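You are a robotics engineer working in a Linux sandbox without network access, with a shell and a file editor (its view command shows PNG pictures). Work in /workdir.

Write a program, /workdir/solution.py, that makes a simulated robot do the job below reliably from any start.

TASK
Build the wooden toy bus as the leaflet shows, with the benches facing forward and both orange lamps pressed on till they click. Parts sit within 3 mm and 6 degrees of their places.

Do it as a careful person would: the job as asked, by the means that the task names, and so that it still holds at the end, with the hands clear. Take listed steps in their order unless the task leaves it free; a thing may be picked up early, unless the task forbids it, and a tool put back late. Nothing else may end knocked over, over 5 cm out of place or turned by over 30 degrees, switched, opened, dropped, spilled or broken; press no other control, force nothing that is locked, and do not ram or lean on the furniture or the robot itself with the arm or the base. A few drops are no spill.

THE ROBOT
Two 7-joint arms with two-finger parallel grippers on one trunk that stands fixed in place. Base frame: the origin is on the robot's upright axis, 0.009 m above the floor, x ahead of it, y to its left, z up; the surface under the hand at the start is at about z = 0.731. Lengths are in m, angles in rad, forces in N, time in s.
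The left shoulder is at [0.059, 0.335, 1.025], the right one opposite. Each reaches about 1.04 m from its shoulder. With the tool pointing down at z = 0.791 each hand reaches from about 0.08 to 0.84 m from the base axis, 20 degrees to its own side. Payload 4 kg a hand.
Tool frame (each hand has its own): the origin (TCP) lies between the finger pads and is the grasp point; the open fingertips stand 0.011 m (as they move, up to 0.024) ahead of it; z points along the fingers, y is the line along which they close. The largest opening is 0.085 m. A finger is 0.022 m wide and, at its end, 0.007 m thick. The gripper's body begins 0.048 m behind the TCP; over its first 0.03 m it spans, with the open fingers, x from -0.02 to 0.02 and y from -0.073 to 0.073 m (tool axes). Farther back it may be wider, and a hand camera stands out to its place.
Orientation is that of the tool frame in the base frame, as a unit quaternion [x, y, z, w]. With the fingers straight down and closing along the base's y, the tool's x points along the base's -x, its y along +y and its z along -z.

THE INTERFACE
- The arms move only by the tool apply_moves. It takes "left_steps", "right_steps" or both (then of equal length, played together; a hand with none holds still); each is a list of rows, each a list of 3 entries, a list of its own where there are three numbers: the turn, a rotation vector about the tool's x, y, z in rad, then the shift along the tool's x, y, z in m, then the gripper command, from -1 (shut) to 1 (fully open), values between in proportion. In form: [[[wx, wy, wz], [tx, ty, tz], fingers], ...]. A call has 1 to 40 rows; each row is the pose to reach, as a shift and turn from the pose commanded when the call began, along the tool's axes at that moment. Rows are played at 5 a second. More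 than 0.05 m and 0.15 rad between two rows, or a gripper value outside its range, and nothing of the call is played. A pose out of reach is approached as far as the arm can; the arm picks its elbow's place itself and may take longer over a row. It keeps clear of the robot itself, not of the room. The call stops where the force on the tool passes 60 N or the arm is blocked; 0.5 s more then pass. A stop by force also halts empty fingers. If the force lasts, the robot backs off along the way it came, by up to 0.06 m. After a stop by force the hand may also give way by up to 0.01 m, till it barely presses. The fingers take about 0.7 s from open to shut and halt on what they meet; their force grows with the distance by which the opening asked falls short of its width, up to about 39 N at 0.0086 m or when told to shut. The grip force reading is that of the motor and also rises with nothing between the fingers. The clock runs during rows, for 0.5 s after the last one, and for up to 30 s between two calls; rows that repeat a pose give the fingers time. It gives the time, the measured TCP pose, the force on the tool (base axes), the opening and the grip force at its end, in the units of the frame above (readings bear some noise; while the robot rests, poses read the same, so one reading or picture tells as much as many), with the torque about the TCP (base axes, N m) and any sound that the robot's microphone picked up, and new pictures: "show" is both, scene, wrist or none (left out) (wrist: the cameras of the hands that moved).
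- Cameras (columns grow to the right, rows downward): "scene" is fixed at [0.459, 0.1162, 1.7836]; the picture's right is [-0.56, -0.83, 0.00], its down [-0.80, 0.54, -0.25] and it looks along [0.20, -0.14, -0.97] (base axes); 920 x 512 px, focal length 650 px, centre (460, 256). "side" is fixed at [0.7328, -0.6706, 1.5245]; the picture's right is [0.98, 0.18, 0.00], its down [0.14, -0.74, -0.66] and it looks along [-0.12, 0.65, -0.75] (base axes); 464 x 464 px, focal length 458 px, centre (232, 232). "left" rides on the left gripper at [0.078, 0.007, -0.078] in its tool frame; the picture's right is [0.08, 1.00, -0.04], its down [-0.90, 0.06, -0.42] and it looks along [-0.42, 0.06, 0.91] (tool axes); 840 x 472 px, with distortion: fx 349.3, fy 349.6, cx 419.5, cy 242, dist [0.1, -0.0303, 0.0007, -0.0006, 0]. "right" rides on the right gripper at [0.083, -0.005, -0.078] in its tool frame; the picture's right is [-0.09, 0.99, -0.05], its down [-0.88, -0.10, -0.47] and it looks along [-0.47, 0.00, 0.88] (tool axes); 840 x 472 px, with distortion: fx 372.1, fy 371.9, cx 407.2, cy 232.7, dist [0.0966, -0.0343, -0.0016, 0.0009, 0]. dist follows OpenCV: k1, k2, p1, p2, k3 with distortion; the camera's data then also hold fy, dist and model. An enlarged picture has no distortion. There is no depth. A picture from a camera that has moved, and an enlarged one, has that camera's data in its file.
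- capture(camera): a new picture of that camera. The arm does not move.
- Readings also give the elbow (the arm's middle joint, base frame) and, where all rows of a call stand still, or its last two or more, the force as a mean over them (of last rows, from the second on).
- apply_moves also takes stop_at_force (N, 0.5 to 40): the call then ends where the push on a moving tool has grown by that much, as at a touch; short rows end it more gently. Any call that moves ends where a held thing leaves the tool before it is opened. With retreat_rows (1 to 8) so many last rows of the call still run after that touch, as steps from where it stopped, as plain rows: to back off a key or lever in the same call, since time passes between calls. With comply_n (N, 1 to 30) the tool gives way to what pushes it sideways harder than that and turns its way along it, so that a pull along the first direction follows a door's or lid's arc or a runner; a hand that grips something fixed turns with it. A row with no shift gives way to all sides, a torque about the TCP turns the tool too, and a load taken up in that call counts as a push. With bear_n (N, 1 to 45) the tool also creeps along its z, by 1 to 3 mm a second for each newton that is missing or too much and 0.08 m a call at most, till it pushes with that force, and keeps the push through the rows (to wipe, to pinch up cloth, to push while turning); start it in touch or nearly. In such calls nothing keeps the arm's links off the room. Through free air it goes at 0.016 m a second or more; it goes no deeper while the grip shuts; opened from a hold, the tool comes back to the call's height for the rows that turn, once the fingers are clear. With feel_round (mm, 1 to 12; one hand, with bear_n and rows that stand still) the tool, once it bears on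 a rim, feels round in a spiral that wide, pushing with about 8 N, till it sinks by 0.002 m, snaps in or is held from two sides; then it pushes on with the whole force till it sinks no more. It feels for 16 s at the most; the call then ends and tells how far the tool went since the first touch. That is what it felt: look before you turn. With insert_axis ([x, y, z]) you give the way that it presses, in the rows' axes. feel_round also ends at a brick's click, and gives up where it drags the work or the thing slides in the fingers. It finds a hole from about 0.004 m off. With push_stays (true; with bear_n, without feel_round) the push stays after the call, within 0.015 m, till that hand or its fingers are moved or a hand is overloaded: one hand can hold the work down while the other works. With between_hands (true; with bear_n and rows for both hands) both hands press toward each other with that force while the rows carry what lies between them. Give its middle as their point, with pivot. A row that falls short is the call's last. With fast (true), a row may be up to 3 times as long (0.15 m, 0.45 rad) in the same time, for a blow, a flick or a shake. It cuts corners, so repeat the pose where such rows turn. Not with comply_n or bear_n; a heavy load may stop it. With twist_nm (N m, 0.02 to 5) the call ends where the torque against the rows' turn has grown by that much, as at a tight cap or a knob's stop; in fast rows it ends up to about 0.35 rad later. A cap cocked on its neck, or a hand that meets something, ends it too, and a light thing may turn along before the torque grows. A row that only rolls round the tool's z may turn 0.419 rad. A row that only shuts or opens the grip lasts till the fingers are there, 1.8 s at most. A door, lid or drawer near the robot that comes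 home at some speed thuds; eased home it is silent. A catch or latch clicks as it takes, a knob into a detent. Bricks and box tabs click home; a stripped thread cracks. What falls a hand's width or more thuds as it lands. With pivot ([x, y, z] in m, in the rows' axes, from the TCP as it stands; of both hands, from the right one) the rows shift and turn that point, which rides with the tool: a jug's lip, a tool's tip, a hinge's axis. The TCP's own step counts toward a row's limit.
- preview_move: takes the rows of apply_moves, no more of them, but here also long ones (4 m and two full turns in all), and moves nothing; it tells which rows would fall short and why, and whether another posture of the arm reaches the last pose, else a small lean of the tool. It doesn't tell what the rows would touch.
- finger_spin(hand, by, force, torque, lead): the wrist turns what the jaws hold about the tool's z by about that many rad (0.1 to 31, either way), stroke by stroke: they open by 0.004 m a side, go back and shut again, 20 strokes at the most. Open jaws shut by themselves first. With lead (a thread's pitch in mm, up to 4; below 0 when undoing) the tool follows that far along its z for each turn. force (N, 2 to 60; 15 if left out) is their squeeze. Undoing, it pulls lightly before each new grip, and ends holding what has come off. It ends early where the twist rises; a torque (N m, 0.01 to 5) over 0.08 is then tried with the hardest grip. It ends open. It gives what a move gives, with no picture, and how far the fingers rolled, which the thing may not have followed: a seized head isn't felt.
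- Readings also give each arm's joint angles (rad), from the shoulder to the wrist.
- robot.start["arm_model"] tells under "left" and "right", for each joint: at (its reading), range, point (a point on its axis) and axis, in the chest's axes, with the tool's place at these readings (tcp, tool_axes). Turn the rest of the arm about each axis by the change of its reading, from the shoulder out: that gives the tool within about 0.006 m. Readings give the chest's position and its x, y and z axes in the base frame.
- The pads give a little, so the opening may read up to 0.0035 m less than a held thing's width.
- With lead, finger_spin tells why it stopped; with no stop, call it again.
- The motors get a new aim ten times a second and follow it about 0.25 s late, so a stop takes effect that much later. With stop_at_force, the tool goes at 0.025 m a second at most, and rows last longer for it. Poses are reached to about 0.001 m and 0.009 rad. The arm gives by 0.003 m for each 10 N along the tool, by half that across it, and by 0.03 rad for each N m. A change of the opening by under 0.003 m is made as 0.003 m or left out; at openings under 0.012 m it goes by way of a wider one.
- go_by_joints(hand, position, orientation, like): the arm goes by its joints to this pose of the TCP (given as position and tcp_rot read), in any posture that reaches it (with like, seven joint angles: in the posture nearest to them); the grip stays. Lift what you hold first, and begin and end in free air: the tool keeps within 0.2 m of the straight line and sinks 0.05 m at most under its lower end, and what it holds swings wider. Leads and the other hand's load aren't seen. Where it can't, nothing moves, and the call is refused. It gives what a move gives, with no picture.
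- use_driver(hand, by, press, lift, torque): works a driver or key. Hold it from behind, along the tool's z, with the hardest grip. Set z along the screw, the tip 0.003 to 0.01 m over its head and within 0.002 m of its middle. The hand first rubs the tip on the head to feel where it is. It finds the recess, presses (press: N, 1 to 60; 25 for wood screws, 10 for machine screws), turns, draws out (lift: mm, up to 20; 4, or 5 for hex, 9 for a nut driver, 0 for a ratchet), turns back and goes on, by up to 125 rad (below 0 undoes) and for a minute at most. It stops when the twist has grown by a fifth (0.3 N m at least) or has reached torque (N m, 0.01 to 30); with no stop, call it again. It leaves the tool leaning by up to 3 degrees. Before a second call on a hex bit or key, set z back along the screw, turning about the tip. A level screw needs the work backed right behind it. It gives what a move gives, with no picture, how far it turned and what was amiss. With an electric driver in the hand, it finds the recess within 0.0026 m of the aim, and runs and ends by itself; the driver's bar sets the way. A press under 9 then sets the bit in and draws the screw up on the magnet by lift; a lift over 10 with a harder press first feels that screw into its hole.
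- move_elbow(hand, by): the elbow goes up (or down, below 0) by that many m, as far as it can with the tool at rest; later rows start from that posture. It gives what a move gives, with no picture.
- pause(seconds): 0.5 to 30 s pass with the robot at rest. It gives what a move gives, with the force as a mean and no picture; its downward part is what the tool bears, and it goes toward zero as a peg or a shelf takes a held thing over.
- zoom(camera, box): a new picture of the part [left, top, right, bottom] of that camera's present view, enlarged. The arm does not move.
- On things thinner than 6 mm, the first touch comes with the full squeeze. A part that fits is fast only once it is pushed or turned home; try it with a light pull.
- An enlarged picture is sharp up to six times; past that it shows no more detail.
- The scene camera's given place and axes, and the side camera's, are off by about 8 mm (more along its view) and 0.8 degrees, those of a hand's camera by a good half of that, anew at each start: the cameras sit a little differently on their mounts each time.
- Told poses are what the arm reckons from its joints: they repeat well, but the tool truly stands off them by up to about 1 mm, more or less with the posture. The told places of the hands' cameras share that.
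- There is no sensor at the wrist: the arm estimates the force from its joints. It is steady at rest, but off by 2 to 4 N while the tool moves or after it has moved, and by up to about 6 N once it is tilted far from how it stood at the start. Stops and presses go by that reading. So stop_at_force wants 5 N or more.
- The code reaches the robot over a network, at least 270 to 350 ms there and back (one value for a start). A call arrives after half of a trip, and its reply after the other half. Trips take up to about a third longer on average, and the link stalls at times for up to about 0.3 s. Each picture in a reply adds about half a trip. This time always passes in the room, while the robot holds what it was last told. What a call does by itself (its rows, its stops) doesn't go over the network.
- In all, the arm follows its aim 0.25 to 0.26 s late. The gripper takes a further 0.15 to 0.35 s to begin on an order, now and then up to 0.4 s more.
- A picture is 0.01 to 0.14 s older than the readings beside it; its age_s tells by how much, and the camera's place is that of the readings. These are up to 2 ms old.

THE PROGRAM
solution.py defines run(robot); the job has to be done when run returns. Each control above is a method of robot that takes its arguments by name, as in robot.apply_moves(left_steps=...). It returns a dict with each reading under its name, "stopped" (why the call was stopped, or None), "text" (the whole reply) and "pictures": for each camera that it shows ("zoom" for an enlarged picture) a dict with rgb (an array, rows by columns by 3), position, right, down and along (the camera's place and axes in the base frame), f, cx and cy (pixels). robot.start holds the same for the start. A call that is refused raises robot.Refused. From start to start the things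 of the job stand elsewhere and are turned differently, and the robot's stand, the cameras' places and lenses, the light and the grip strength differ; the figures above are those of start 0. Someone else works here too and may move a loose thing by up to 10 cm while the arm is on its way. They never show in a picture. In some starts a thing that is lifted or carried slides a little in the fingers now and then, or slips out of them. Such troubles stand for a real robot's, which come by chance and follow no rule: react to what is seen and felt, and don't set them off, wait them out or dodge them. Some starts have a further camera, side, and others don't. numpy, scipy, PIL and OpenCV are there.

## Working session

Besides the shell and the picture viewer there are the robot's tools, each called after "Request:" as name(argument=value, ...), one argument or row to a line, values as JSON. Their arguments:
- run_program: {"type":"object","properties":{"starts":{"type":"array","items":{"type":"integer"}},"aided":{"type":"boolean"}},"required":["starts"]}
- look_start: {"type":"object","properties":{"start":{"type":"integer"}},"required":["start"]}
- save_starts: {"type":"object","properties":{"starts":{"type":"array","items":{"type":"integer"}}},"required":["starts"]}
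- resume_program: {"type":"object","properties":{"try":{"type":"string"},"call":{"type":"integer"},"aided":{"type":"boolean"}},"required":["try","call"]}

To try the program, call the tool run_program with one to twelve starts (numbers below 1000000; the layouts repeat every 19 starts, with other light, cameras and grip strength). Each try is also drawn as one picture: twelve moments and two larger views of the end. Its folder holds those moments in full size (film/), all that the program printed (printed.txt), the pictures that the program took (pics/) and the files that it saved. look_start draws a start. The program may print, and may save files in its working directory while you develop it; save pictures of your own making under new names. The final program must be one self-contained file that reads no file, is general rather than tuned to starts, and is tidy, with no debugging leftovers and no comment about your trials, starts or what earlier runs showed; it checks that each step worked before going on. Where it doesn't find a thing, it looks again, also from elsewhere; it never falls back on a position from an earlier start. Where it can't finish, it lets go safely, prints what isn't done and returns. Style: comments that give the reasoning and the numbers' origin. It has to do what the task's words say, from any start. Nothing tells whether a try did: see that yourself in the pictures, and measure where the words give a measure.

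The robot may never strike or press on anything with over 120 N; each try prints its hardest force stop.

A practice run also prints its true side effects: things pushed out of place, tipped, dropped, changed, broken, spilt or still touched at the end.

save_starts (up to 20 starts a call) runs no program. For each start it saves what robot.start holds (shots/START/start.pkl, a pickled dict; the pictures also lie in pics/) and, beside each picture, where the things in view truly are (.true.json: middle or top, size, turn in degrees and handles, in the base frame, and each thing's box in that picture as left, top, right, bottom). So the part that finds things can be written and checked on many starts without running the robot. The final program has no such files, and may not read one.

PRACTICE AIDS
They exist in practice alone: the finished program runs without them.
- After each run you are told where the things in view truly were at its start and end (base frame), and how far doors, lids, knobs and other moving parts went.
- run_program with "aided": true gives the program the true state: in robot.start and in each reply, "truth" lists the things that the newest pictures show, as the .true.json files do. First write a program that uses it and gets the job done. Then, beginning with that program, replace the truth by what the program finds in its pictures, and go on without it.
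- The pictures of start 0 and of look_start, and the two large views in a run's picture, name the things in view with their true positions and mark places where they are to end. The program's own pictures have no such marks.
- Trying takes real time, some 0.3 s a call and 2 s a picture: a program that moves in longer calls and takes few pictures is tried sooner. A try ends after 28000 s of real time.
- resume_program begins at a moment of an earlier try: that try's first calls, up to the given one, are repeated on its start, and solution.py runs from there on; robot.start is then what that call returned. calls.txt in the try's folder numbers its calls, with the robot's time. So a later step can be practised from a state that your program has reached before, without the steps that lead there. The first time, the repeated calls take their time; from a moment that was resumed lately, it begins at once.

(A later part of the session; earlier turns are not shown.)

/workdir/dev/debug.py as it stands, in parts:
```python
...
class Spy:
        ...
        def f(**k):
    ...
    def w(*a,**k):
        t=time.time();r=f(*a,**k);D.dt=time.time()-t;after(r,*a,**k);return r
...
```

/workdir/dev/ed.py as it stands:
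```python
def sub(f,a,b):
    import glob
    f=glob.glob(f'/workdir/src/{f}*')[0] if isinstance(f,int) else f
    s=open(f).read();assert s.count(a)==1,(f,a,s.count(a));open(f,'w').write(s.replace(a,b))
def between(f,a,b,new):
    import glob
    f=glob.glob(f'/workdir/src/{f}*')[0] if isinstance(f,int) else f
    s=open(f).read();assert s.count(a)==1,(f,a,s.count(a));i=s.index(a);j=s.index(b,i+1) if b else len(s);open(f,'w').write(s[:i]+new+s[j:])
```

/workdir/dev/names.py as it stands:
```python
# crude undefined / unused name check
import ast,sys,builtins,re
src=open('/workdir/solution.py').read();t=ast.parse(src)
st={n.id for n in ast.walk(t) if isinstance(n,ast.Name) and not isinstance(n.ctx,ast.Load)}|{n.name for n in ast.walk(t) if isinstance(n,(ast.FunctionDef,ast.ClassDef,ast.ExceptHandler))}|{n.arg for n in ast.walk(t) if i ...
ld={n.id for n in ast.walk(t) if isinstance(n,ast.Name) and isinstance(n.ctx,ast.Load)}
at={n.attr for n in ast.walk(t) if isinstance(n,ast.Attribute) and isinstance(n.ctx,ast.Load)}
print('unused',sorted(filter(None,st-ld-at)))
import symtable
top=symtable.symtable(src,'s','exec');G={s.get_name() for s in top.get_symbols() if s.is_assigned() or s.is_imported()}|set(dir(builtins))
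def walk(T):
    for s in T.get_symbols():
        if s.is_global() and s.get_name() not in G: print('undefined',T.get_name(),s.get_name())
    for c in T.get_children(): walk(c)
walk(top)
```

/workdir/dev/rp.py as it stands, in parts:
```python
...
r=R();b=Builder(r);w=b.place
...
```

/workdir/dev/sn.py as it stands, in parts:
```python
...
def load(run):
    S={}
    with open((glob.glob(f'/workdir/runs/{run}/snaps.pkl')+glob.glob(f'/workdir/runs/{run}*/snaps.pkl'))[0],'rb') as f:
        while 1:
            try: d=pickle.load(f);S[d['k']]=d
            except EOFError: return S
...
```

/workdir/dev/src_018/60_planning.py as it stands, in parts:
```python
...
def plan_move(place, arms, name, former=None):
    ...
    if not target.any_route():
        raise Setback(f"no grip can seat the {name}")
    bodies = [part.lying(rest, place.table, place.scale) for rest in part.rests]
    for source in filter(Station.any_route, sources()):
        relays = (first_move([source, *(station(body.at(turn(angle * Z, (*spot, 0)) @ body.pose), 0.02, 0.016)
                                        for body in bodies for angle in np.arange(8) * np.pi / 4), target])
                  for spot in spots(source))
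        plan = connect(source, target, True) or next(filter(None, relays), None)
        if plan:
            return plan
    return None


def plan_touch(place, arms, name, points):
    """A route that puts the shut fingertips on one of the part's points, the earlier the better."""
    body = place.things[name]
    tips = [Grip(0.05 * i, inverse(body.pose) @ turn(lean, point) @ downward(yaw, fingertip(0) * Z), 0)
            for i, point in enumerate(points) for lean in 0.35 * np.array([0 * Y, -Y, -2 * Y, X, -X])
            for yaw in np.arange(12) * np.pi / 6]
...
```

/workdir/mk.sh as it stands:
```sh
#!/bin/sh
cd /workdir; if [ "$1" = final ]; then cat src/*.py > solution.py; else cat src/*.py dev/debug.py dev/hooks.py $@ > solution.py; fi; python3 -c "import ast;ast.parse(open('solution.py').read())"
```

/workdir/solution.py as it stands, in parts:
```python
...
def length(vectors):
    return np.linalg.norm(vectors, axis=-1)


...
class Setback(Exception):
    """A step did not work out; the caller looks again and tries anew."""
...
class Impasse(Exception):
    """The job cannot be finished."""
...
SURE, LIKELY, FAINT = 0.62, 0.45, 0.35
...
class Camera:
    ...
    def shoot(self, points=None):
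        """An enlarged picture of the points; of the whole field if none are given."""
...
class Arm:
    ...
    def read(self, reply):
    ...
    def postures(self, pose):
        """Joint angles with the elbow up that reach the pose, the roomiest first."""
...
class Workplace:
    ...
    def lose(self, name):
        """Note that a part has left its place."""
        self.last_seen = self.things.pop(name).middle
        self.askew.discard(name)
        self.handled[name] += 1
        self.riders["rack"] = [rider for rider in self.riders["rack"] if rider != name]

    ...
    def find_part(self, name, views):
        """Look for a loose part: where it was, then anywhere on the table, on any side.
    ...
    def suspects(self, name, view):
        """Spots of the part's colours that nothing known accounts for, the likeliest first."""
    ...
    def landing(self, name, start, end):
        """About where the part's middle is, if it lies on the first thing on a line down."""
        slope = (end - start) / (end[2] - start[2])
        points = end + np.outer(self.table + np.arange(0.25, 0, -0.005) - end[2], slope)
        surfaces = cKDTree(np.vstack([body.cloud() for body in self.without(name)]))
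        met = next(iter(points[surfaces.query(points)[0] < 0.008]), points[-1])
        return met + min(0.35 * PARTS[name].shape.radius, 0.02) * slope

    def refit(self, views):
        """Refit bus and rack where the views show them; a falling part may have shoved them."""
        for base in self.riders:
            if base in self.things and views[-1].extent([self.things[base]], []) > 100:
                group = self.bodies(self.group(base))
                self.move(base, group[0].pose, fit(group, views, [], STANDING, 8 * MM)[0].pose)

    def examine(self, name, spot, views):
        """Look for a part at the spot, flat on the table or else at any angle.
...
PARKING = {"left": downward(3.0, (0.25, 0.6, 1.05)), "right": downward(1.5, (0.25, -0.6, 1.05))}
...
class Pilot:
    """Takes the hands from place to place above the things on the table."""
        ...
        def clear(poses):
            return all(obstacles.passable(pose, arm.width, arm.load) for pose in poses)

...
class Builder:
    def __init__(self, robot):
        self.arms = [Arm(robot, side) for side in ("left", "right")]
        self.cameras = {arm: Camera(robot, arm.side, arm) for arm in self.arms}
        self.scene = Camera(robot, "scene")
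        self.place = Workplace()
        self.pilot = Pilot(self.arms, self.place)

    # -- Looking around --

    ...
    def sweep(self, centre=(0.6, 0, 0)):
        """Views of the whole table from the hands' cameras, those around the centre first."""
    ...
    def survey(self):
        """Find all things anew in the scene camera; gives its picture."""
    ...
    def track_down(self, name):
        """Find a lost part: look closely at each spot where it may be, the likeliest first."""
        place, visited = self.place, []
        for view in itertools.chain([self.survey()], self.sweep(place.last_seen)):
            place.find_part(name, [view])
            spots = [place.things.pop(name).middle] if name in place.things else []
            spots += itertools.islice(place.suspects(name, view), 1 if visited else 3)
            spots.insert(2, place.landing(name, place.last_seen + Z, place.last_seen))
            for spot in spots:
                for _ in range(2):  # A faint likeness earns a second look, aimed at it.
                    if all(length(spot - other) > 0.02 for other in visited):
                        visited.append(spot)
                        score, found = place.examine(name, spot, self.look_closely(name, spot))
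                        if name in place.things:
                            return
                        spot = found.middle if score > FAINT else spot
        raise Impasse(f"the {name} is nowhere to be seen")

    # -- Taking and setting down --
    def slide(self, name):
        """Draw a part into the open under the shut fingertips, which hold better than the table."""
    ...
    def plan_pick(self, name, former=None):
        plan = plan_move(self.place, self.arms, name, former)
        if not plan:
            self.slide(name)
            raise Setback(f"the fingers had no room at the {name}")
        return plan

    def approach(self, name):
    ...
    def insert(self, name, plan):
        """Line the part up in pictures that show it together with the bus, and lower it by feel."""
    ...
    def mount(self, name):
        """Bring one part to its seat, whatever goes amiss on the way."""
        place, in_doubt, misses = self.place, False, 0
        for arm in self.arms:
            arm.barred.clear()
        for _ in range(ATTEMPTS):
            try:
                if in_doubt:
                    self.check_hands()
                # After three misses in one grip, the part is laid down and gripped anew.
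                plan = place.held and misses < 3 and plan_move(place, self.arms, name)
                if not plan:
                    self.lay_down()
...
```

View /tmp/o.png

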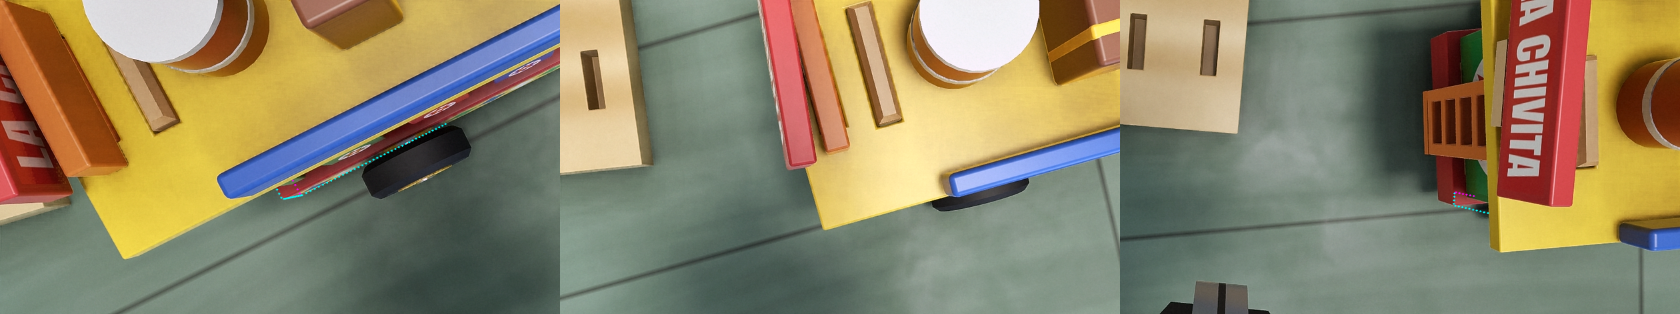

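```bash
cd /workdir && cat > /tmp/e.py <<'EOF'
exec(open('dev/ed.py').read())
sub(80,'''        self.pilot = Pilot(self.arms, self.place)
''','''        self.pilot = Pilot(self.arms, self.place)
        self.dead_ends = []  # Where the part at hand seemed to lie, but no hand could get at it.
''')
sub(80,'''        place, visited = self.place, []
        for view in itertools.chain([self.survey()], self.sweep(place.last_seen)):
            place.find_part(name, [view])
            spots = [place.things.pop(name).middle] if name in place.things else []
            spots += itertools.islice(place.suspects(name, view), 1 if visited else 3)
            spots.insert(2, place.landing(name, place.last_seen + Z, place.last_seen))
            for spot in spots:
                for _ in range(2):  # A faint likeness earns a second look, aimed at it.
                    if all(length(spot - other) > 0.02 for other in visited):
''','''        place, visited = self.place, []

        def letdowns(spot):
            """How many dead ends lie within the 0.06 m that a close look at the spot covers."""
            return sum(length(spot - end) < 0.06 for end in self.dead_ends)

        for view in itertools.chain([self.survey()], self.sweep(place.last_seen)):
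            spots = list(itertools.islice(place.suspects(name, view), 1 if visited else 3))
            sure = place.find_part(name, [view]) > SURE
            if name in place.things:
                spots.insert(0 if sure else 1, place.things.pop(name).middle)
            spots.insert(2, place.landing(name, place.last_seen + Z, place.last_seen))
            for spot in sorted(spots, key=letdowns):
                for _ in range(2):  # A faint likeness earns a second look, aimed at it.
                    if letdowns(spot) < 3 and all(length(spot - other) > 0.02 for other in visited):
''')
sub(80,'''raise Impasse(f"the {name} is nowhere to be seen")''','''raise Impasse(f"the {name} is nowhere to be seen within reach")''')
sub(80,'''        if not plan:
            self.slide(name)
            raise Setback(f"the fingers had no room at the {name}")
        return plan
''','''        if plan:
            return plan
        try:
            self.slide(name)
        finally:
            if name in self.place.things:  # Out of all reach, it may be something else of its colour.
                self.dead_ends.append(self.place.things[name].middle)
                self.place.lose(name)
        raise Setback(f"the fingers had no room at the {name}")
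''')
sub(80,'''        place, in_doubt, misses = self.place, False, 0
''','''        place, in_doubt, misses = self.place, False, 0
        self.dead_ends.clear()
''')
EOF
python3 /tmp/e.py && ./mk.sh final && python3 dev/names.py; awk 'length>106' solution.py | wc -l; diff dev/solution_026.py solution.py
cat > dev/rp2.py <<'EOF'
from rp import *
# logic test: with the false pose believed, planning fails -> lost + dead end -> next look goes elsewhere
Q=list(r.Q);v=b.survey();V=[b.cameras[b.arms[0]].shoot() for _ in range(3)]
w.things.pop('sign',None);w.refit(V);w.examine('sign',np.array([.5557,.017,.735]),V);print('believed',w.things['sign'].middle*1e3)
for a in b.arms: a.pose=a.aim=PARKING[a.side];a.joints=a.postures(a.pose)[0];a.parked=True
try: b.plan_pick('sign')
except Setback as e: print('setback:',e,b.dead_ends,'sign' in w.things)
r.Q=Q
def lc(n,spot): print('look at',spot*1e3);return V
b.look_closely=lc;b.track_down('sign');f=w.things['sign'];print('found',f.middle*1e3,-f.pose[2,:3])
P=b.plan_pick('sign');print(P.arm.side,P.final,P.cost,P.grip.width)
EOF
timeout 550 python3 dev/rp2.py
```

```text
unused ['_', '__init__', 'run']
0
2044a2045
>         self.dead_ends = []  # Where the part at hand seemed to lie, but no hand could get at it.
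2156a2158,2162
> 
>         def letdowns(spot):
>             """How many dead ends lie within the 0.06 m that a close look at the spot covers."""
>             return sum(length(spot - end) < 0.06 for end in self.dead_ends)
> 
2158,2160c2164,2167
<             place.find_part(name, [view])
<             spots = [place.things.pop(name).middle] if name in place.things else []
<             spots += itertools.islice(place.suspects(name, view), 1 if visited else 3)
---
>             spots = list(itertools.islice(place.suspects(name, view), 1 if visited else 3))
>             sure = place.find_part(name, [view]) > SURE
>             if name in place.things:
>                 spots.insert(0 if sure else 1, place.things.pop(name).middle)
2162c2169
<             for spot in spots:
---
>             for spot in sorted(spots, key=letdowns):
2164c2171
<                     if all(length(spot - other) > 0.02 for other in visited):
---
>                     if letdowns(spot) < 3 and all(length(spot - other) > 0.02 for other in visited):
2170c2177
<         raise Impasse(f"the {name} is nowhere to be seen")
---
>         raise Impasse(f"the {name} is nowhere to be seen within reach")
2192c2199,2201
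<         if not plan:
---
>         if plan:
>             return plan
>         try:
2194,2195c2203,2207
<             raise Setback(f"the fingers had no room at the {name}")
<         return plan
---
>         finally:
>             if name in self.place.things:  # Out of all reach, it may be something else of its colour.
>                 self.dead_ends.append(self.place.things[name].middle)
>                 self.place.lose(name)
>         raise Setback(f"the fingers had no room at the {name}")
2433a2446
>         self.dead_ends.clear()
table 0.7339052441233272 0.928405315446994 [ 0.54 -0.12  0.76]
rack pos [0.65 0.11 0.76]
believed [527.07 -12.2  772.6 ]
setback: no hand reaches the sign [array([ 0.53, -0.01,  0.77])] False
look at [585.32  16.13 894.18]
found [587.2   15.83 871.2 ] [ 0.   -0.01 -1.  ]
right True 1.2213271970814672 0.07427242523575953
```

Request:
run_program(
  starts=[491,492,493,494,495,496,497,498,499,500,501,502],
)

```text
start 491: the program ran to its end; ended at 933 s after 421 calls; force stops 0; side effects: none; picture: runs/028_start491/film.png
truly, at the start (base frame, m): toy bus chassis middle [0.543, -0.121, 0.769], turned -104.0 degrees; green toy bench middle [0.515, -0.394, 0.755], turned -136.0 degrees; red toy bench middle [0.508, 0.276, 0.755], turned -145.0 degrees; blue toy bench middle [0.629, 0.352, 0.755], turned -169.0 degrees; yellow toy bench middle [0.463, -0.009, 0.755], turned -45.0 degrees; blue toy bonnet middle [0.565, 0.169, 0.75], turned -107.0 degrees; green back panel middle [0.71, 0.249, 0.789], turned 157.0 degrees; white windscreen frame middle [0.695, 0.213, 0.789], turned 157.0 degrees; orange toy ladder middle [0.679, 0.177, 0.792], turned 157.0 degrees; silver toy grille middle [0.664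, 0.141, 0.765], turned 157.0 degrees; red roof sign middle [0.649, 0.106, 0.76], turned 157.0 degrees; yellow toy roof middle [0.751, -0.023, 0.745], turned -105.0 degrees; red toy drum middle [0.452, -0.486, 0.749], turned 162.0 degrees; brown toy trunk middle [0.689, -0.178, 0.749], turned -176.0 degrees; toy coffee bale middle [0.39, -0.421, 0.752], turned -158.0 degrees; silver toy churn middle [0.411, -0.116, 0.754], turned 123.0 degrees
truly, at the end (base frame, m): toy bus chassis middle [0.542, -0.123, 0.769], turned -104.0 degrees; green toy bench middle [0.565, -0.03, 0.796], turned -104.0 degrees; red toy bench middle [0.556, -0.067, 0.796], turned -103.0 degrees; blue toy bench middle [0.548, -0.103, 0.796], turned -103.0 degrees; yellow toy bench middle [0.538, -0.139, 0.796], turned -104.0 degrees; blue toy bonnet middle [0.523, -0.204, 0.791], turned 76.0 degrees; green back panel middle [0.572, -0.003, 0.811], turned 166.0 degrees; white windscreen frame middle [0.532, -0.168, 0.811], turned 166.0 degrees; orange toy ladder middle [0.576, 0.013, 0.82], turned 167.0 degrees; silver toy grille middle [0.514, -0.24, 0.787], turned 166.0 degrees; red roof sign middle [0.528, -0.184, 0.865], turned 166.0 degrees; yellow toy roof middle [0.552, -0.086, 0.86], turned -104.0 degrees; red toy drum middle [0.566, -0.029, 0.872], turned 170.0 degrees; brown toy trunk middle [0.557, -0.065, 0.872], turned -104.0 degrees; toy coffee bale middle [0.548, -0.101, 0.874], turned -104.0 degrees; silver toy churn middle [0.539, -0.139, 0.877], turned 135.0 degrees

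start 492: the program ran to its end; ended at 1250 s after 233 calls; force stops 0; side effects: none; picture: runs/028_start492/film.png
truly, at the start (base frame, m): toy bus chassis middle [0.581, 0.058, 0.776], turned -96.0 degrees; green toy bench middle [0.794, 0.38, 0.762], turned -174.0 degrees; red toy bench middle [0.604, 0.524, 0.762], turned -150.0 degrees; blue toy bench middle [0.822, -0.157, 0.762], turned -74.0 degrees; yellow toy bench middle [0.789, 0.263, 0.762], turned 0.0 degrees; blue toy bonnet middle [0.723, -0.117, 0.758], turned -43.0 degrees; green back panel middle [0.653, 0.421, 0.797], turned -179.0 degrees; white windscreen frame middle [0.653, 0.382, 0.797], turned -179.0 degrees; orange toy ladder middle [0.653, 0.342, 0.8], turned -179.0 degrees; silver toy grille middle [0.654, 0.302, 0.772], turned -179.0 degrees; red roof sign middle [0.654, 0.263, 0.768], turned -179.0 degrees; yellow toy roof middle [0.726, 0.064, 0.752], turned -91.0 degrees; red toy drum middle [0.544, 0.276, 0.757], turned 3.0 degrees; brown toy trunk middle [0.715, -0.263, 0.757], turned 27.0 degrees; toy coffee bale middle [0.557, -0.166, 0.759], turned 100.0 degrees; silver toy churn middle [0.471, 0.05, 0.762], turned -71.0 degrees
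truly, at the end (base frame, m): toy bus chassis middle [0.581, 0.058, 0.776], turned -96.0 degrees; green toy bench middle [0.591, 0.154, 0.804], turned -96.0 degrees; red toy bench middle [0.587, 0.117, 0.804], turned -96.0 degrees; blue toy bench middle [0.583, 0.079, 0.804], turned -96.0 degrees; yellow toy bench middle [0.789, 0.263, 0.762], turned 0.0 degrees; blue toy bonnet middle [0.723, -0.117, 0.758], turned -43.0 degrees; green back panel middle [0.653, 0.421, 0.797], turned -179.0 degrees; white windscreen frame middle [0.653, 0.382, 0.797], turned -179.0 degrees; orange toy ladder middle [0.653, 0.342, 0.8], turned -179.0 degrees; silver toy grille middle [0.654, 0.302, 0.772], turned -179.0 degrees; red roof sign middle [0.654, 0.263, 0.768], turned -179.0 degrees; yellow toy roof middle [0.721, 0.073, 0.752], turned -92.0 degrees; red toy drum middle [0.544, 0.276, 0.757], turned 3.0 degrees; brown toy trunk middle [0.715, -0.263, 0.757], turned 27.0 degrees; toy coffee bale middle [0.557, -0.166, 0.759], turned 100.0 degrees; silver toy churn middle [0.471, 0.05, 0.762], turned -71.0 degrees
Looking again: the fingers had no room at the blue bench.
Looking again: the fingers had no room at the yellow bench.
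Stopped, as the yellow bench is nowhere to be seen within reach. Not mounted: yellow bench, left lamp, right lamp, grille, bonnet, back panel, windscreen, roof, drum, trunk, bale, churn, ladder, sign.

start 493: the program ran to its end; ended at 1056 s after 450 calls; force stops 0; side effects: none; picture: runs/028_start493/film.png
truly, at the start (base frame, m): toy bus chassis middle [0.59, -0.034, 0.779], turned -101.0 degrees; green toy bench middle [0.452, -0.069, 0.765], turned -16.0 degrees; red toy bench middle [0.767, 0.441, 0.765], turned 155.0 degrees; blue toy bench middle [0.581, -0.294, 0.765], turned -5.0 degrees; yellow toy bench middle [0.681, 0.48, 0.765], turned 149.0 degrees; blue toy bonnet middle [0.648, 0.309, 0.761], turned -17.0 degrees; green back panel middle [0.778, 0.266, 0.799], turned 163.0 degrees; white windscreen frame middle [0.766, 0.229, 0.799], turned 163.0 degrees; orange toy ladder middle [0.755, 0.192, 0.802], turned 163.0 degrees; silver toy grille middle [0.743, 0.155, 0.775], turned 163.0 degrees; red roof sign middle [0.732, 0.118, 0.771], turned 163.0 degrees; yellow toy roof middle [0.715, -0.113, 0.755], turned 83.0 degrees; red toy drum middle [0.812, -0.254, 0.76], turned 35.0 degrees; brown toy trunk middle [0.414, -0.32, 0.76], turned 140.0 degrees; toy coffee bale middle [0.453, -0.174, 0.762], turned -94.0 degrees; silver toy churn middle [0.493, -0.44, 0.765], turned 64.0 degrees
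truly, at the end (base frame, m): toy bus chassis middle [0.59, -0.033, 0.779], turned -101.0 degrees; green toy bench middle [0.609, 0.06, 0.806], turned -102.0 degrees; red toy bench middle [0.602, 0.023, 0.806], turned -101.0 degrees; blue toy bench middle [0.595, -0.013, 0.806], turned -101.0 degrees; yellow toy bench middle [0.587, -0.049, 0.806], turned -102.0 degrees; blue toy bonnet middle [0.574, -0.115, 0.802], turned -101.0 degrees; green back panel middle [0.614, 0.087, 0.821], turned 169.0 degrees; white windscreen frame middle [0.581, -0.078, 0.821], turned 169.0 degrees; orange toy ladder middle [0.618, 0.104, 0.831], turned 169.0 degrees; silver toy grille middle [0.567, -0.151, 0.797], turned -11.0 degrees; red roof sign middle [0.579, -0.094, 0.875], turned 169.0 degrees; yellow toy roof middle [0.598, 0.005, 0.87], turned -101.0 degrees; red toy drum middle [0.61, 0.061, 0.882], turned 41.0 degrees; brown toy trunk middle [0.603, 0.026, 0.882], turned 79.0 degrees; toy coffee bale middle [0.595, -0.011, 0.884], turned -101.0 degrees; silver toy churn middle [0.588, -0.049, 0.887], turned 64.0 degrees
Looking again: the red bench is not where it was.

start 494: the program ran to its end; ended at 1086 s after 469 calls; force stops 0; side effects: none; picture: runs/028_start494/film.png
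truly, at the start (base frame, m): toy bus chassis middle [0.621, 0.018, 0.767], turned -103.0 degrees; green toy bench middle [0.499, 0.016, 0.753], turned -17.0 degrees; red toy bench middle [0.641, 0.339, 0.753], turned -149.0 degrees; blue toy bench middle [0.557, 0.248, 0.753], turned -33.0 degrees; yellow toy bench middle [0.632, 0.266, 0.753], turned -155.0 degrees; blue toy bonnet middle [0.929, 0.211, 0.748], turned 135.0 degrees; green back panel middle [0.769, 0.332, 0.787], turned 174.0 degrees; white windscreen frame middle [0.765, 0.292, 0.787], turned 174.0 degrees; orange toy ladder middle [0.76, 0.253, 0.79], turned 174.0 degrees; silver toy grille middle [0.756, 0.213, 0.763], turned 174.0 degrees; red roof sign middle [0.752, 0.173, 0.758], turned 174.0 degrees; yellow toy roof middle [0.784, -0.012, 0.742], turned 59.0 degrees; red toy drum middle [0.592, -0.22, 0.747], turned -81.0 degrees; brown toy trunk middle [0.497, -0.15, 0.747], turned -171.0 degrees; toy coffee bale middle [0.527, -0.408, 0.749], turned 21.0 degrees; silver toy churn middle [0.432, -0.233, 0.752], turned -2.0 degrees
truly, at the end (base frame, m): toy bus chassis middle [0.62, 0.012, 0.767], turned -103.0 degrees; green toy bench middle [0.642, 0.106, 0.794], turned -103.0 degrees; red toy bench middle [0.634, 0.069, 0.794], turned -104.0 degrees; blue toy bench middle [0.625, 0.033, 0.794], turned -103.0 degrees; yellow toy bench middle [0.617, -0.005, 0.794], turned -103.0 degrees; blue toy bonnet middle [0.601, -0.071, 0.79], turned 77.0 degrees; green back panel middle [0.649, 0.134, 0.81], turned 167.0 degrees; white windscreen frame middle [0.61, -0.034, 0.81], turned 167.0 degrees; orange toy ladder middle [0.652, 0.151, 0.82], turned 167.0 degrees; silver toy grille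 middle [0.592, -0.108, 0.785], turned 167.0 degrees; red roof sign middle [0.607, -0.051, 0.865], turned 167.0 degrees; yellow toy roof middle [0.629, 0.05, 0.86], turned -103.0 degrees; red toy drum middle [0.642, 0.109, 0.872], turned -72.0 degrees; brown toy trunk middle [0.634, 0.071, 0.872], turned -102.0 degrees; toy coffee bale middle [0.626, 0.034, 0.875], turned 77.0 degrees; silver toy churn middle [0.617, -0.005, 0.877], turned -6.0 degrees
Looking again: the left arm was stopped (stopped in row 5 (left hand): the held thing left the tool; the commanded pose is now the measured one).

start 495: the program ran to its end; ended at 1075 s after 452 calls; force stops 0; side effects: none; picture: runs/028_start495/film.png
truly, at the start (base frame, m): toy bus chassis middle [0.633, -0.116, 0.781], turned -98.0 degrees; green toy bench middle [0.568, 0.255, 0.767], turned -114.0 degrees; red toy bench middle [0.496, -0.193, 0.767], turned 179.0 degrees; blue toy bench middle [0.883, 0.259, 0.767], turned 136.0 degrees; yellow toy bench middle [0.743, -0.357, 0.767], turned 94.0 degrees; blue toy bonnet middle [0.483, -0.364, 0.762], turned -60.0 degrees; green back panel middle [0.672, 0.244, 0.801], turned -178.0 degrees; white windscreen frame middle [0.674, 0.204, 0.801], turned -178.0 degrees; orange toy ladder middle [0.675, 0.164, 0.804], turned -178.0 degrees; silver toy grille middle [0.676, 0.124, 0.776], turned -178.0 degrees; red roof sign middle [0.678, 0.084, 0.772], turned 2.0 degrees; yellow toy roof middle [0.789, -0.123, 0.756], turned -80.0 degrees; red toy drum middle [0.648, -0.441, 0.761], turned -11.0 degrees; brown toy trunk middle [0.776, 0.041, 0.761], turned -123.0 degrees; toy coffee bale middle [0.587, -0.302, 0.763], turned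 -128.0 degrees; silver toy churn middle [0.551, -0.559, 0.766], turned 116.0 degrees
truly, at the end (base frame, m): toy bus chassis middle [0.632, -0.12, 0.781], turned -98.0 degrees; green toy bench middle [0.645, -0.024, 0.808], turned -97.0 degrees; red toy bench middle [0.64, -0.062, 0.808], turned -98.0 degrees; blue toy bench middle [0.635, -0.1, 0.808], turned -97.0 degrees; yellow toy bench middle [0.63, -0.137, 0.808], turned -98.0 degrees; blue toy bonnet middle [0.621, -0.205, 0.804], turned -98.0 degrees; green back panel middle [0.649, 0.004, 0.824], turned 172.0 degrees; white windscreen frame middle [0.626, -0.168, 0.824], turned 172.0 degrees; orange toy ladder middle [0.652, 0.022, 0.834], turned 172.0 degrees; silver toy grille middle [0.616, -0.243, 0.799], turned 172.0 degrees; red roof sign middle [0.623, -0.185, 0.879], turned -8.0 degrees; yellow toy roof middle [0.638, -0.082, 0.874], turned -98.0 degrees; red toy drum middle [0.646, -0.022, 0.887], turned -11.0 degrees; brown toy trunk middle [0.641, -0.06, 0.887], turned -98.0 degrees; toy coffee bale middle [0.635, -0.097, 0.889], turned -98.0 degrees; silver toy churn middle [0.63, -0.137, 0.892], turned 116.0 degrees

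start 496: the program ran to its end; ended at 1077 s after 442 calls; force stops 0; side effects: none; picture: runs/028_start496/film.png
truly, at the start (base frame, m): toy bus chassis middle [0.619, -0.008, 0.771], turned -97.0 degrees; green toy bench middle [0.551, 0.29, 0.756], turned -75.0 degrees; red toy bench middle [0.714, 0.022, 0.756], turned 156.0 degrees; blue toy bench middle [0.774, 0.262, 0.756], turned -172.0 degrees; yellow toy bench middle [0.789, 0.379, 0.756], turned -2.0 degrees; blue toy bonnet middle [0.72, 0.456, 0.751], turned 161.0 degrees; green back panel middle [0.661, 0.392, 0.792], turned -179.0 degrees; white windscreen frame middle [0.662, 0.351, 0.792], turned -179.0 degrees; orange toy ladder middle [0.663, 0.31, 0.795], turned -179.0 degrees; silver toy grille middle [0.664, 0.268, 0.767], turned -179.0 degrees; red roof sign middle [0.665, 0.227, 0.762], turned -179.0 degrees; yellow toy roof middle [0.749, -0.203, 0.745], turned 101.0 degrees; red toy drum middle [0.701, -0.435, 0.75], turned -149.0 degrees; brown toy trunk middle [0.475, -0.181, 0.75], turned 22.0 degrees; toy coffee bale middle [0.459, -0.362, 0.753], turned -91.0 degrees; silver toy churn middle [0.556, -0.329, 0.756], turned 88.0 degrees
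truly, at the end (base frame, m): toy bus chassis middle [0.618, -0.017, 0.771], turned -97.0 degrees; green toy bench middle [0.63, 0.082, 0.799], turned -97.0 degrees; red toy bench middle [0.625, 0.043, 0.799], turned -97.0 degrees; blue toy bench middle [0.621, 0.005, 0.799], turned -97.0 degrees; yellow toy bench middle [0.617, -0.034, 0.799], turned -97.0 degrees; blue toy bonnet middle [0.608, -0.105, 0.795], turned 83.0 degrees; green back panel middle [0.634, 0.112, 0.816], turned 173.0 degrees; white windscreen frame middle [0.613, -0.066, 0.816], turned 173.0 degrees; orange toy ladder middle [0.637, 0.13, 0.825], turned 173.0 degrees; silver toy grille middle [0.604, -0.144, 0.79], turned -7.0 degrees; red roof sign middle [0.611, -0.083, 0.872], turned 173.0 degrees; yellow toy roof middle [0.624, 0.023, 0.867], turned -97.0 degrees; red toy drum middle [0.631, 0.085, 0.88], turned -163.0 degrees; brown toy trunk middle [0.626, 0.046, 0.88], turned 83.0 degrees; toy coffee bale middle [0.622, 0.006, 0.882], turned -97.0 degrees; silver toy churn middle [0.617, -0.035, 0.885], turned 90.0 degrees
Looking again: the green bench is not where it was.

start 497: the program ran to its end; ended at 954 s after 426 calls; force stops 0; side effects: none; picture: runs/028_start497/film.png
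truly, at the start (base frame, m): toy bus chassis middle [0.548, -0.153, 0.77], turned -97.0 degrees; green toy bench middle [0.496, 0.146, 0.756], turned -35.0 degrees; red toy bench middle [0.491, 0.245, 0.756], turned -121.0 degrees; blue toy bench middle [0.448, -0.04, 0.756], turned 132.0 degrees; yellow toy bench middle [0.656, 0.288, 0.756], turned 148.0 degrees; blue toy bonnet middle [0.782, -0.39, 0.751], turned -44.0 degrees; green back panel middle [0.656, 0.184, 0.79], turned 147.0 degrees; white windscreen frame middle [0.635, 0.151, 0.79], turned 147.0 degrees; orange toy ladder middle [0.614, 0.119, 0.792], turned 147.0 degrees; silver toy grille middle [0.592, 0.087, 0.766], turned 147.0 degrees; red roof sign middle [0.571, 0.054, 0.761], turned 147.0 degrees; yellow toy roof middle [0.713, -0.154, 0.746], turned -82.0 degrees; red toy drum middle [0.421, -0.194, 0.75], turned -143.0 degrees; brown toy trunk middle [0.439, -0.374, 0.75], turned 60.0 degrees; toy coffee bale middle [0.428, -0.118, 0.753], turned -19.0 degrees; silver toy churn middle [0.626, -0.582, 0.755], turned 29.0 degrees
truly, at the end (base frame, m): toy bus chassis middle [0.548, -0.159, 0.77], turned -97.0 degrees; green toy bench middle [0.56, -0.066, 0.796], turned -97.0 degrees; red toy bench middle [0.555, -0.103, 0.796], turned -97.0 degrees; blue toy bench middle [0.55, -0.14, 0.796], turned -97.0 degrees; yellow toy bench middle [0.546, -0.176, 0.796], turned -97.0 degrees; blue toy bonnet middle [0.537, -0.242, 0.792], turned -98.0 degrees; green back panel middle [0.564, -0.038, 0.812], turned 173.0 degrees; white windscreen frame middle [0.542, -0.205, 0.812], turned 172.0 degrees; orange toy ladder middle [0.567, -0.021, 0.821], turned 172.0 degrees; silver toy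 grille middle [0.532, -0.278, 0.788], turned 172.0 degrees; red roof sign middle [0.541, -0.222, 0.865], turned 172.0 degrees; yellow toy roof middle [0.553, -0.122, 0.86], turned -97.0 degrees; red toy drum middle [0.562, -0.064, 0.872], turned -143.0 degrees; brown toy trunk middle [0.556, -0.1, 0.872], turned 83.0 degrees; toy coffee bale middle [0.552, -0.137, 0.875], turned -97.0 degrees; silver toy churn middle [0.546, -0.176, 0.877], turned 30.0 degrees
Looking again: the red bench is not where it was.

start 498: the program ran to its end; ended at 1074 s after 472 calls; force stops 0; side effects: none; picture: runs/028_start498/film.png
truly, at the start (base frame, m): toy bus chassis middle [0.618, -0.077, 0.783], turned -84.0 degrees; green toy bench middle [0.516, 0.186, 0.768], turned -150.0 degrees; red toy bench middle [0.727, 0.403, 0.768], turned -173.0 degrees; blue toy bench middle [0.575, -0.387, 0.768], turned 60.0 degrees; yellow toy bench middle [0.493, 0.315, 0.768], turned -44.0 degrees; blue toy bonnet middle [0.775, 0.102, 0.763], turned -172.0 degrees; green back panel middle [0.665, 0.285, 0.805], turned 171.0 degrees; white windscreen frame middle [0.658, 0.244, 0.805], turned 171.0 degrees; orange toy ladder middle [0.651, 0.203, 0.808], turned 171.0 degrees; silver toy grille middle [0.645, 0.161, 0.779], turned 171.0 degrees; red roof sign middle [0.638, 0.12, 0.774], turned 171.0 degrees; yellow toy roof middle [0.81, -0.127, 0.757], turned -88.0 degrees; red toy drum middle [0.71, -0.244, 0.762], turned 151.0 degrees; brown toy trunk middle [0.514, -0.075, 0.762], turned 92.0 degrees; toy coffee bale middle [0.542, -0.282, 0.765], turned 63.0 degrees; silver toy churn middle [0.8, -0.345, 0.768], turned -14.0 degrees
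truly, at the end (base frame, m): toy bus chassis middle [0.618, -0.083, 0.783], turned -84.0 degrees; green toy bench middle [0.608, 0.018, 0.812], turned -84.0 degrees; red toy bench middle [0.612, -0.022, 0.812], turned -84.0 degrees; blue toy bench middle [0.616, -0.062, 0.812], turned -84.0 degrees; yellow toy bench middle [0.621, -0.101, 0.812], turned -84.0 degrees; blue toy bonnet middle [0.628, -0.173, 0.807], turned 96.0 degrees; green back panel middle [0.604, 0.048, 0.829], turned -174.0 degrees; white windscreen frame middle [0.624, -0.133, 0.829], turned -174.0 degrees; orange toy ladder middle [0.602, 0.067, 0.839], turned 6.0 degrees; silver toy grille middle [0.632, -0.212, 0.803], turned -174.0 degrees; red roof sign middle [0.626, -0.15, 0.886], turned -174.0 degrees; yellow toy roof middle [0.614, -0.042, 0.881], turned -84.0 degrees; red toy drum middle [0.607, 0.021, 0.894], turned 157.0 degrees; brown toy trunk middle [0.611, -0.019, 0.894], turned 96.0 degrees; toy coffee bale middle [0.615, -0.059, 0.897], turned 96.0 degrees; silver toy churn middle [0.62, -0.1, 0.9], turned 44.0 degrees
Looking again: the yellow bench is not where it was.

start 499: the program ran to its end; ended at 986 s after 438 calls; force stops 0; side effects: none; picture: runs/028_start499/film.png
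truly, at the start (base frame, m): toy bus chassis middle [0.551, -0.078, 0.776], turned -103.0 degrees; green toy bench middle [0.531, 0.167, 0.762], turned -75.0 degrees; red toy bench middle [0.478, 0.07, 0.762], turned -36.0 degrees; blue toy bench middle [0.646, -0.364, 0.762], turned 93.0 degrees; yellow toy bench middle [0.782, 0.118, 0.762], turned -136.0 degrees; blue toy bonnet middle [0.608, 0.332, 0.757], turned -85.0 degrees; green back panel middle [0.668, 0.255, 0.796], turned 173.0 degrees; white windscreen frame middle [0.664, 0.216, 0.796], turned 173.0 degrees; orange toy ladder middle [0.659, 0.176, 0.799], turned 173.0 degrees; silver toy grille middle [0.654, 0.137, 0.772], turned 173.0 degrees; red roof sign middle [0.65, 0.097, 0.767], turned 173.0 degrees; yellow toy roof middle [0.7, -0.134, 0.751], turned 89.0 degrees; red toy drum middle [0.523, -0.373, 0.756], turned 176.0 degrees; brown toy trunk middle [0.439, -0.035, 0.756], turned 62.0 degrees; toy coffee bale middle [0.423, -0.166, 0.758], turned 28.0 degrees; silver toy churn middle [0.412, -0.262, 0.761], turned -33.0 degrees
truly, at the end (base frame, m): toy bus chassis middle [0.551, -0.077, 0.776], turned -103.0 degrees; green toy bench middle [0.573, 0.016, 0.803], turned -103.0 degrees; red toy bench middle [0.564, -0.02, 0.803], turned -103.0 degrees; blue toy bench middle [0.555, -0.057, 0.803], turned -103.0 degrees; yellow toy bench middle [0.547, -0.094, 0.803], turned -103.0 degrees; blue toy bonnet middle [0.532, -0.161, 0.799], turned -103.0 degrees; green back panel middle [0.579, 0.044, 0.819], turned 167.0 degrees; white windscreen frame middle [0.54, -0.124, 0.819], turned 167.0 degrees; orange toy ladder middle [0.582, 0.061, 0.828], turned 167.0 degrees; silver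 toy grille middle [0.523, -0.197, 0.794], turned 167.0 degrees; red roof sign middle [0.535, -0.14, 0.873], turned -13.0 degrees; yellow toy roof middle [0.559, -0.04, 0.869], turned -103.0 degrees; red toy drum middle [0.573, 0.018, 0.881], turned 169.0 degrees; brown toy trunk middle [0.564, -0.018, 0.881], turned 77.0 degrees; toy coffee bale middle [0.556, -0.055, 0.883], turned 77.0 degrees; silver toy churn middle [0.546, -0.094, 0.886], turned -40.0 degrees

start 500: the program ran to its end; ended at 903 s after 409 calls; force stops 0; side effects: none; picture: runs/028_start500/film.png
truly, at the start (base frame, m): toy bus chassis middle [0.562, -0.171, 0.777], turned -105.0 degrees; green toy bench middle [0.883, 0.038, 0.763], turned -68.0 degrees; red toy bench middle [0.569, 0.313, 0.763], turned -20.0 degrees; blue toy bench middle [0.522, 0.114, 0.763], turned -40.0 degrees; yellow toy bench middle [0.522, 0.014, 0.763], turned 170.0 degrees; blue toy bonnet middle [0.561, -0.392, 0.758], turned 156.0 degrees; green back panel middle [0.694, 0.205, 0.797], turned 173.0 degrees; white windscreen frame middle [0.69, 0.166, 0.797], turned 173.0 degrees; orange toy ladder middle [0.685, 0.128, 0.8], turned 173.0 degrees; silver toy grille middle [0.68, 0.089, 0.773], turned 173.0 degrees; red roof sign middle [0.676, 0.05, 0.769], turned 173.0 degrees; yellow toy roof middle [0.703, -0.275, 0.753], turned -127.0 degrees; red toy drum middle [0.47, -0.175, 0.758], turned -6.0 degrees; brown toy trunk middle [0.374, -0.393, 0.758], turned -2.0 degrees; toy coffee bale middle [0.416, -0.289, 0.76], turned -118.0 degrees; silver toy churn middle [0.462, -0.378, 0.763], turned -40.0 degrees
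truly, at the end (base frame, m): toy bus chassis middle [0.561, -0.174, 0.777], turned -105.0 degrees; green toy bench middle [0.585, -0.082, 0.804], turned -105.0 degrees; red toy bench middle [0.576, -0.119, 0.804], turned -105.0 degrees; blue toy bench middle [0.566, -0.154, 0.804], turned -105.0 degrees; yellow toy bench middle [0.557, -0.191, 0.804], turned -105.0 degrees; blue toy bonnet middle [0.54, -0.255, 0.8], turned 75.0 degrees; green back panel middle [0.592, -0.056, 0.82], turned 165.0 degrees; white windscreen frame middle [0.549, -0.22, 0.82], turned 165.0 degrees; orange toy ladder middle [0.597, -0.039, 0.829], turned 165.0 degrees; silver toy grille middle [0.53, -0.292, 0.795], turned 165.0 degrees; red roof sign middle [0.545, -0.236, 0.873], turned 165.0 degrees; yellow toy roof middle [0.571, -0.138, 0.869], turned -105.0 degrees; red toy drum middle [0.586, -0.081, 0.881], turned -11.0 degrees; brown toy trunk middle [0.577, -0.117, 0.881], turned 75.0 degrees; toy coffee bale middle [0.567, -0.153, 0.883], turned -105.0 degrees; silver toy churn middle [0.557, -0.191, 0.886], turned -43.0 degrees

start 501: the program ran to its end; ended at 1092 s after 448 calls; force stops 0; side effects: none; picture: runs/028_start501/film.png
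truly, at the start (base frame, m): toy bus chassis middle [0.596, -0.074, 0.787], turned -87.0 degrees; green toy bench middle [0.537, 0.148, 0.772], turned -33.0 degrees; red toy bench middle [0.473, 0.28, 0.772], turned -4.0 degrees; blue toy bench middle [0.523, -0.273, 0.772], turned 99.0 degrees; yellow toy bench middle [0.778, 0.184, 0.772], turned 96.0 degrees; blue toy bonnet middle [0.595, 0.381, 0.767], turned 40.0 degrees; green back panel middle [0.668, 0.312, 0.809], turned 170.0 degrees; white windscreen frame middle [0.66, 0.271, 0.809], turned 170.0 degrees; orange toy ladder middle [0.653, 0.23, 0.812], turned 170.0 degrees; silver toy grille middle [0.645, 0.188, 0.783], turned 170.0 degrees; red roof sign middle [0.638, 0.147, 0.778], turned 170.0 degrees; yellow toy roof middle [0.759, -0.166, 0.761], turned -90.0 degrees; red toy drum middle [0.655, -0.252, 0.766], turned 114.0 degrees; brown toy trunk middle [0.669, -0.425, 0.766], turned 23.0 degrees; toy coffee bale middle [0.676, -0.524, 0.769], turned 146.0 degrees; silver toy churn middle [0.516, -0.082, 0.772], turned 33.0 degrees
truly, at the end (base frame, m): toy bus chassis middle [0.596, -0.078, 0.787], turned -87.0 degrees; green toy bench middle [0.59, 0.024, 0.816], turned -87.0 degrees; red toy bench middle [0.592, -0.016, 0.816], turned -87.0 degrees; blue toy bench middle [0.595, -0.056, 0.816], turned -87.0 degrees; yellow toy bench middle [0.597, -0.096, 0.816], turned -87.0 degrees; blue toy bonnet middle [0.601, -0.167, 0.811], turned 93.0 degrees; green back panel middle [0.589, 0.054, 0.833], turned -177.0 degrees; white windscreen frame middle [0.599, -0.127, 0.833], turned -177.0 degrees; orange toy ladder middle [0.588, 0.073, 0.843], turned -177.0 degrees; silver toy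 grille middle [0.604, -0.207, 0.807], turned 3.0 degrees; red roof sign middle [0.6, -0.145, 0.89], turned -177.0 degrees; yellow toy roof middle [0.594, -0.037, 0.885], turned -87.0 degrees; red toy drum middle [0.591, 0.026, 0.898], turned 123.0 degrees; brown toy trunk middle [0.593, -0.014, 0.898], turned 93.0 degrees; toy coffee bale middle [0.595, -0.054, 0.901], turned 93.0 degrees; silver toy churn middle [0.597, -0.095, 0.904], turned 128.0 degrees
Looking again: the yellow bench is not where it was.

start 502: the program ran to its end; ended at 1013 s after 425 calls; force stops 0; side effects: none; picture: runs/028_start502/film.png
truly, at the start (base frame, m): toy bus chassis middle [0.569, 0.003, 0.772], turned -90.0 degrees; green toy bench middle [0.792, 0.292, 0.757], turned 83.0 degrees; red toy bench middle [0.486, -0.332, 0.757], turned -119.0 degrees; blue toy bench middle [0.463, 0.265, 0.757], turned -75.0 degrees; yellow toy bench middle [0.482, -0.047, 0.757], turned -10.0 degrees; blue toy bonnet middle [0.479, 0.131, 0.752], turned -87.0 degrees; green back panel middle [0.646, 0.427, 0.793], turned 171.0 degrees; white windscreen frame middle [0.639, 0.386, 0.793], turned 171.0 degrees; orange toy ladder middle [0.632, 0.345, 0.796], turned 171.0 degrees; silver toy grille middle [0.625, 0.304, 0.767], turned 171.0 degrees; red roof sign middle [0.619, 0.263, 0.763], turned 171.0 degrees; yellow toy roof middle [0.709, -0.023, 0.746], turned -84.0 degrees; red toy drum middle [0.61, -0.368, 0.751], turned 26.0 degrees; brown toy trunk middle [0.505, -0.25, 0.751], turned -84.0 degrees; toy coffee bale middle [0.592, -0.209, 0.754], turned -173.0 degrees; silver toy churn middle [0.782, -0.286, 0.757], turned -62.0 degrees
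truly, at the end (base frame, m): toy bus chassis middle [0.569, 0.003, 0.772], turned -90.0 degrees; green toy bench middle [0.569, 0.104, 0.801], turned -90.0 degrees; red toy bench middle [0.569, 0.065, 0.801], turned -90.0 degrees; blue toy bench middle [0.569, 0.025, 0.801], turned -90.0 degrees; yellow toy bench middle [0.569, -0.014, 0.801], turned -90.0 degrees; blue toy bonnet middle [0.569, -0.086, 0.796], turned -90.0 degrees; green back panel middle [0.569, 0.134, 0.817], turned 180.0 degrees; white windscreen frame middle [0.569, -0.047, 0.817], turned 180.0 degrees; orange toy ladder middle [0.57, 0.152, 0.827], turned -180.0 degrees; silver toy grille middle [0.569, -0.126, 0.791], turned 180.0 degrees; red roof sign middle [0.569, -0.064, 0.874], turned 180.0 degrees; yellow toy roof middle [0.569, 0.043, 0.869], turned -90.0 degrees; red toy drum middle [0.569, 0.106, 0.882], turned 26.0 degrees; brown toy trunk middle [0.569, 0.066, 0.882], turned -90.0 degrees; toy coffee bale middle [0.569, 0.027, 0.884], turned -90.0 degrees; silver toy churn middle [0.57, -0.015, 0.887], turned 25.0 degrees
```

View /workdir/runs/028_start492/film.png

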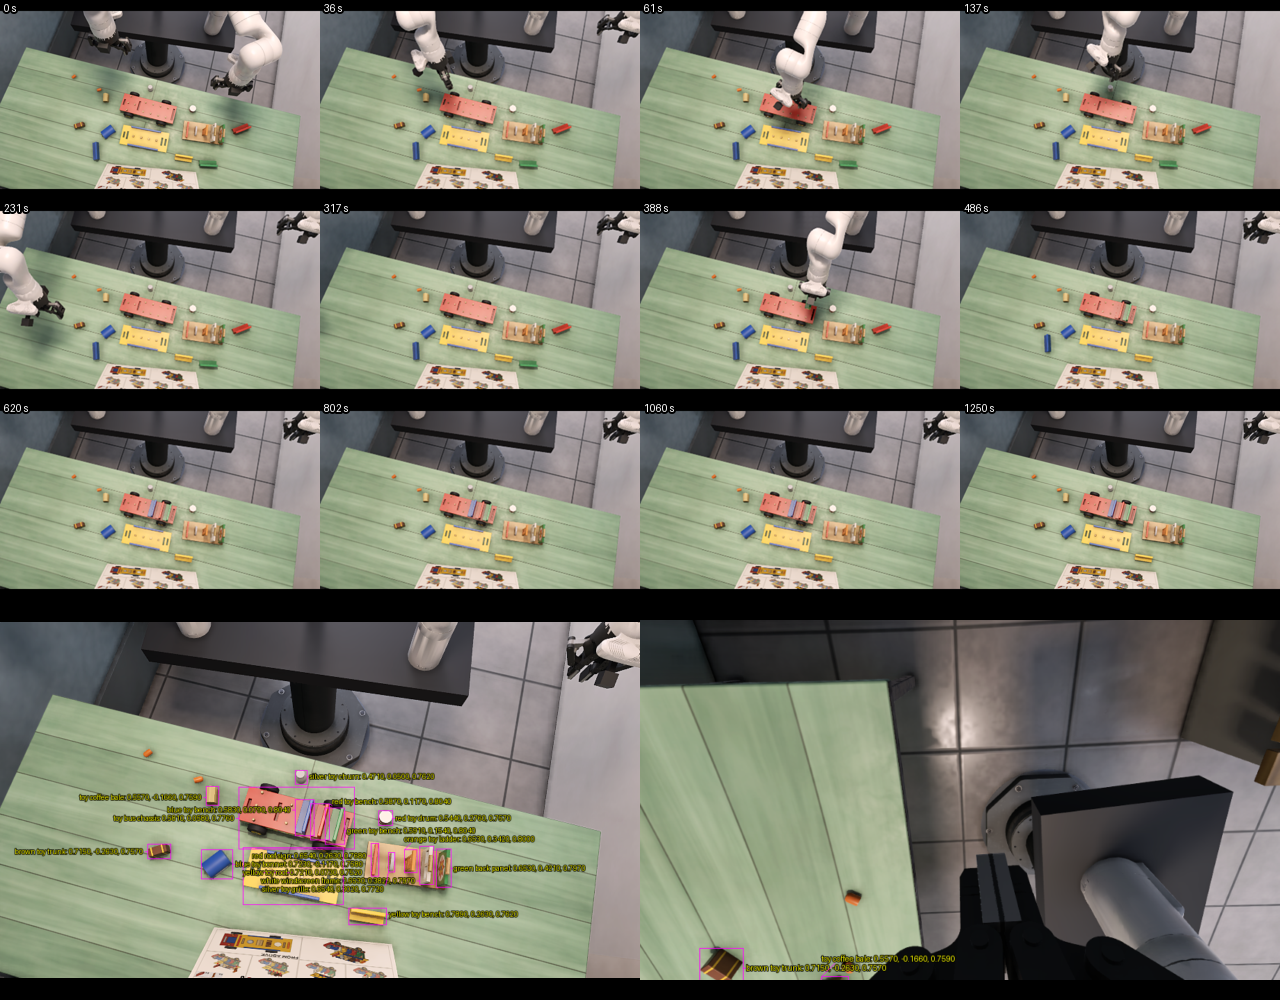

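```bash
cd /workdir && cp solution.py dev/solution_028.py && cp -r src dev/src_028; python3 - <<'EOF'
import glob,json
o=[]
for f in sorted(glob.glob('/workdir/runs/028_start492/pics/*_zoom.json')):
    p=json.load(open(f))['position'];o.append(f[-13:-10]+('S' if p[2]>1.5 else f'({p[0]:.2f},{p[1]:.2f})'))
print(' '.join(o))
EOF
```

```text
005S 006S 010(0.56,-0.10) 013(0.63,0.10) 016(0.37,0.04) 020(0.44,0.01) 023(0.63,0.05) 025(0.45,0.25) 028S 029S 031S 032S 033S 034S 037(0.61,0.01) 040(0.53,0.01) 043(0.76,0.01) 046(0.52,0.28) 050(0.53,-0.28) 053(0.77,-0.28) 057(0.76,0.28) 060(0.51,0.55) 064(0.52,-0.55) 067(0.76,-0.55) 071(0.76,0.55) 075(0.80,0.37) 076(0.80,0.37) 078(0.82,0.35) 085(0.61,0.17) 087(0.64,0.16) 094(0.61,0.16) 098(0.65,0.47) 099(0.65,0.47) 101(0.65,0.47) 107(0.66,0.12) 109(0.66,0.12) 117(0.66,0.12) 127S 128S 129S 130S 131S 133(0.82,-0.32) 135(0.80,-0.21) 137(0.78,-0.10) 141(0.83,-0.18) 142(0.83,-0.18) 144(0.85,-0.17) 150(0.63,0.09) 152(0.65,0.09) 160(0.63,0.09) 168S 169S 170S 171S 172S 177(0.66,-0.06) 179(0.71,0.04) 181(0.76,0.14) 184(0.70,-0.03) 186(0.74,0.07) 188(0.78,0.18) 192(0.77,-0.11) 194(0.72,-0.01) 196(0.67,0.09) 199(0.77,-0.12) 201(0.72,-0.03) 203(0.68,0.08) 205(0.72,-0.01) 209(0.76,0.01) 212(0.80,-0.13) 214(0.75,-0.03) 216(0.71,0.07) 220(0.53,0.01) 223(0.77,-0.28) 226(0.70,-0.16) 228(0.65,-0.06) 230(0.61,0.04) 233(0.76,0.28) 237(0.71,-0.11) 239(0.65,-0.01) 241(0.60,0.09) 243(0.53,-0.28) 247(0.52,0.28) 249(0.55,0.09) 251(0.58,0.19) 253(0.61,0.30) 257(0.76,-0.55) 260(0.75,0.55) 263(0.52,-0.55) 266(0.72,-0.39) 268(0.71,-0.28) 270(0.70,-0.17) 273(0.51,0.55)
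```

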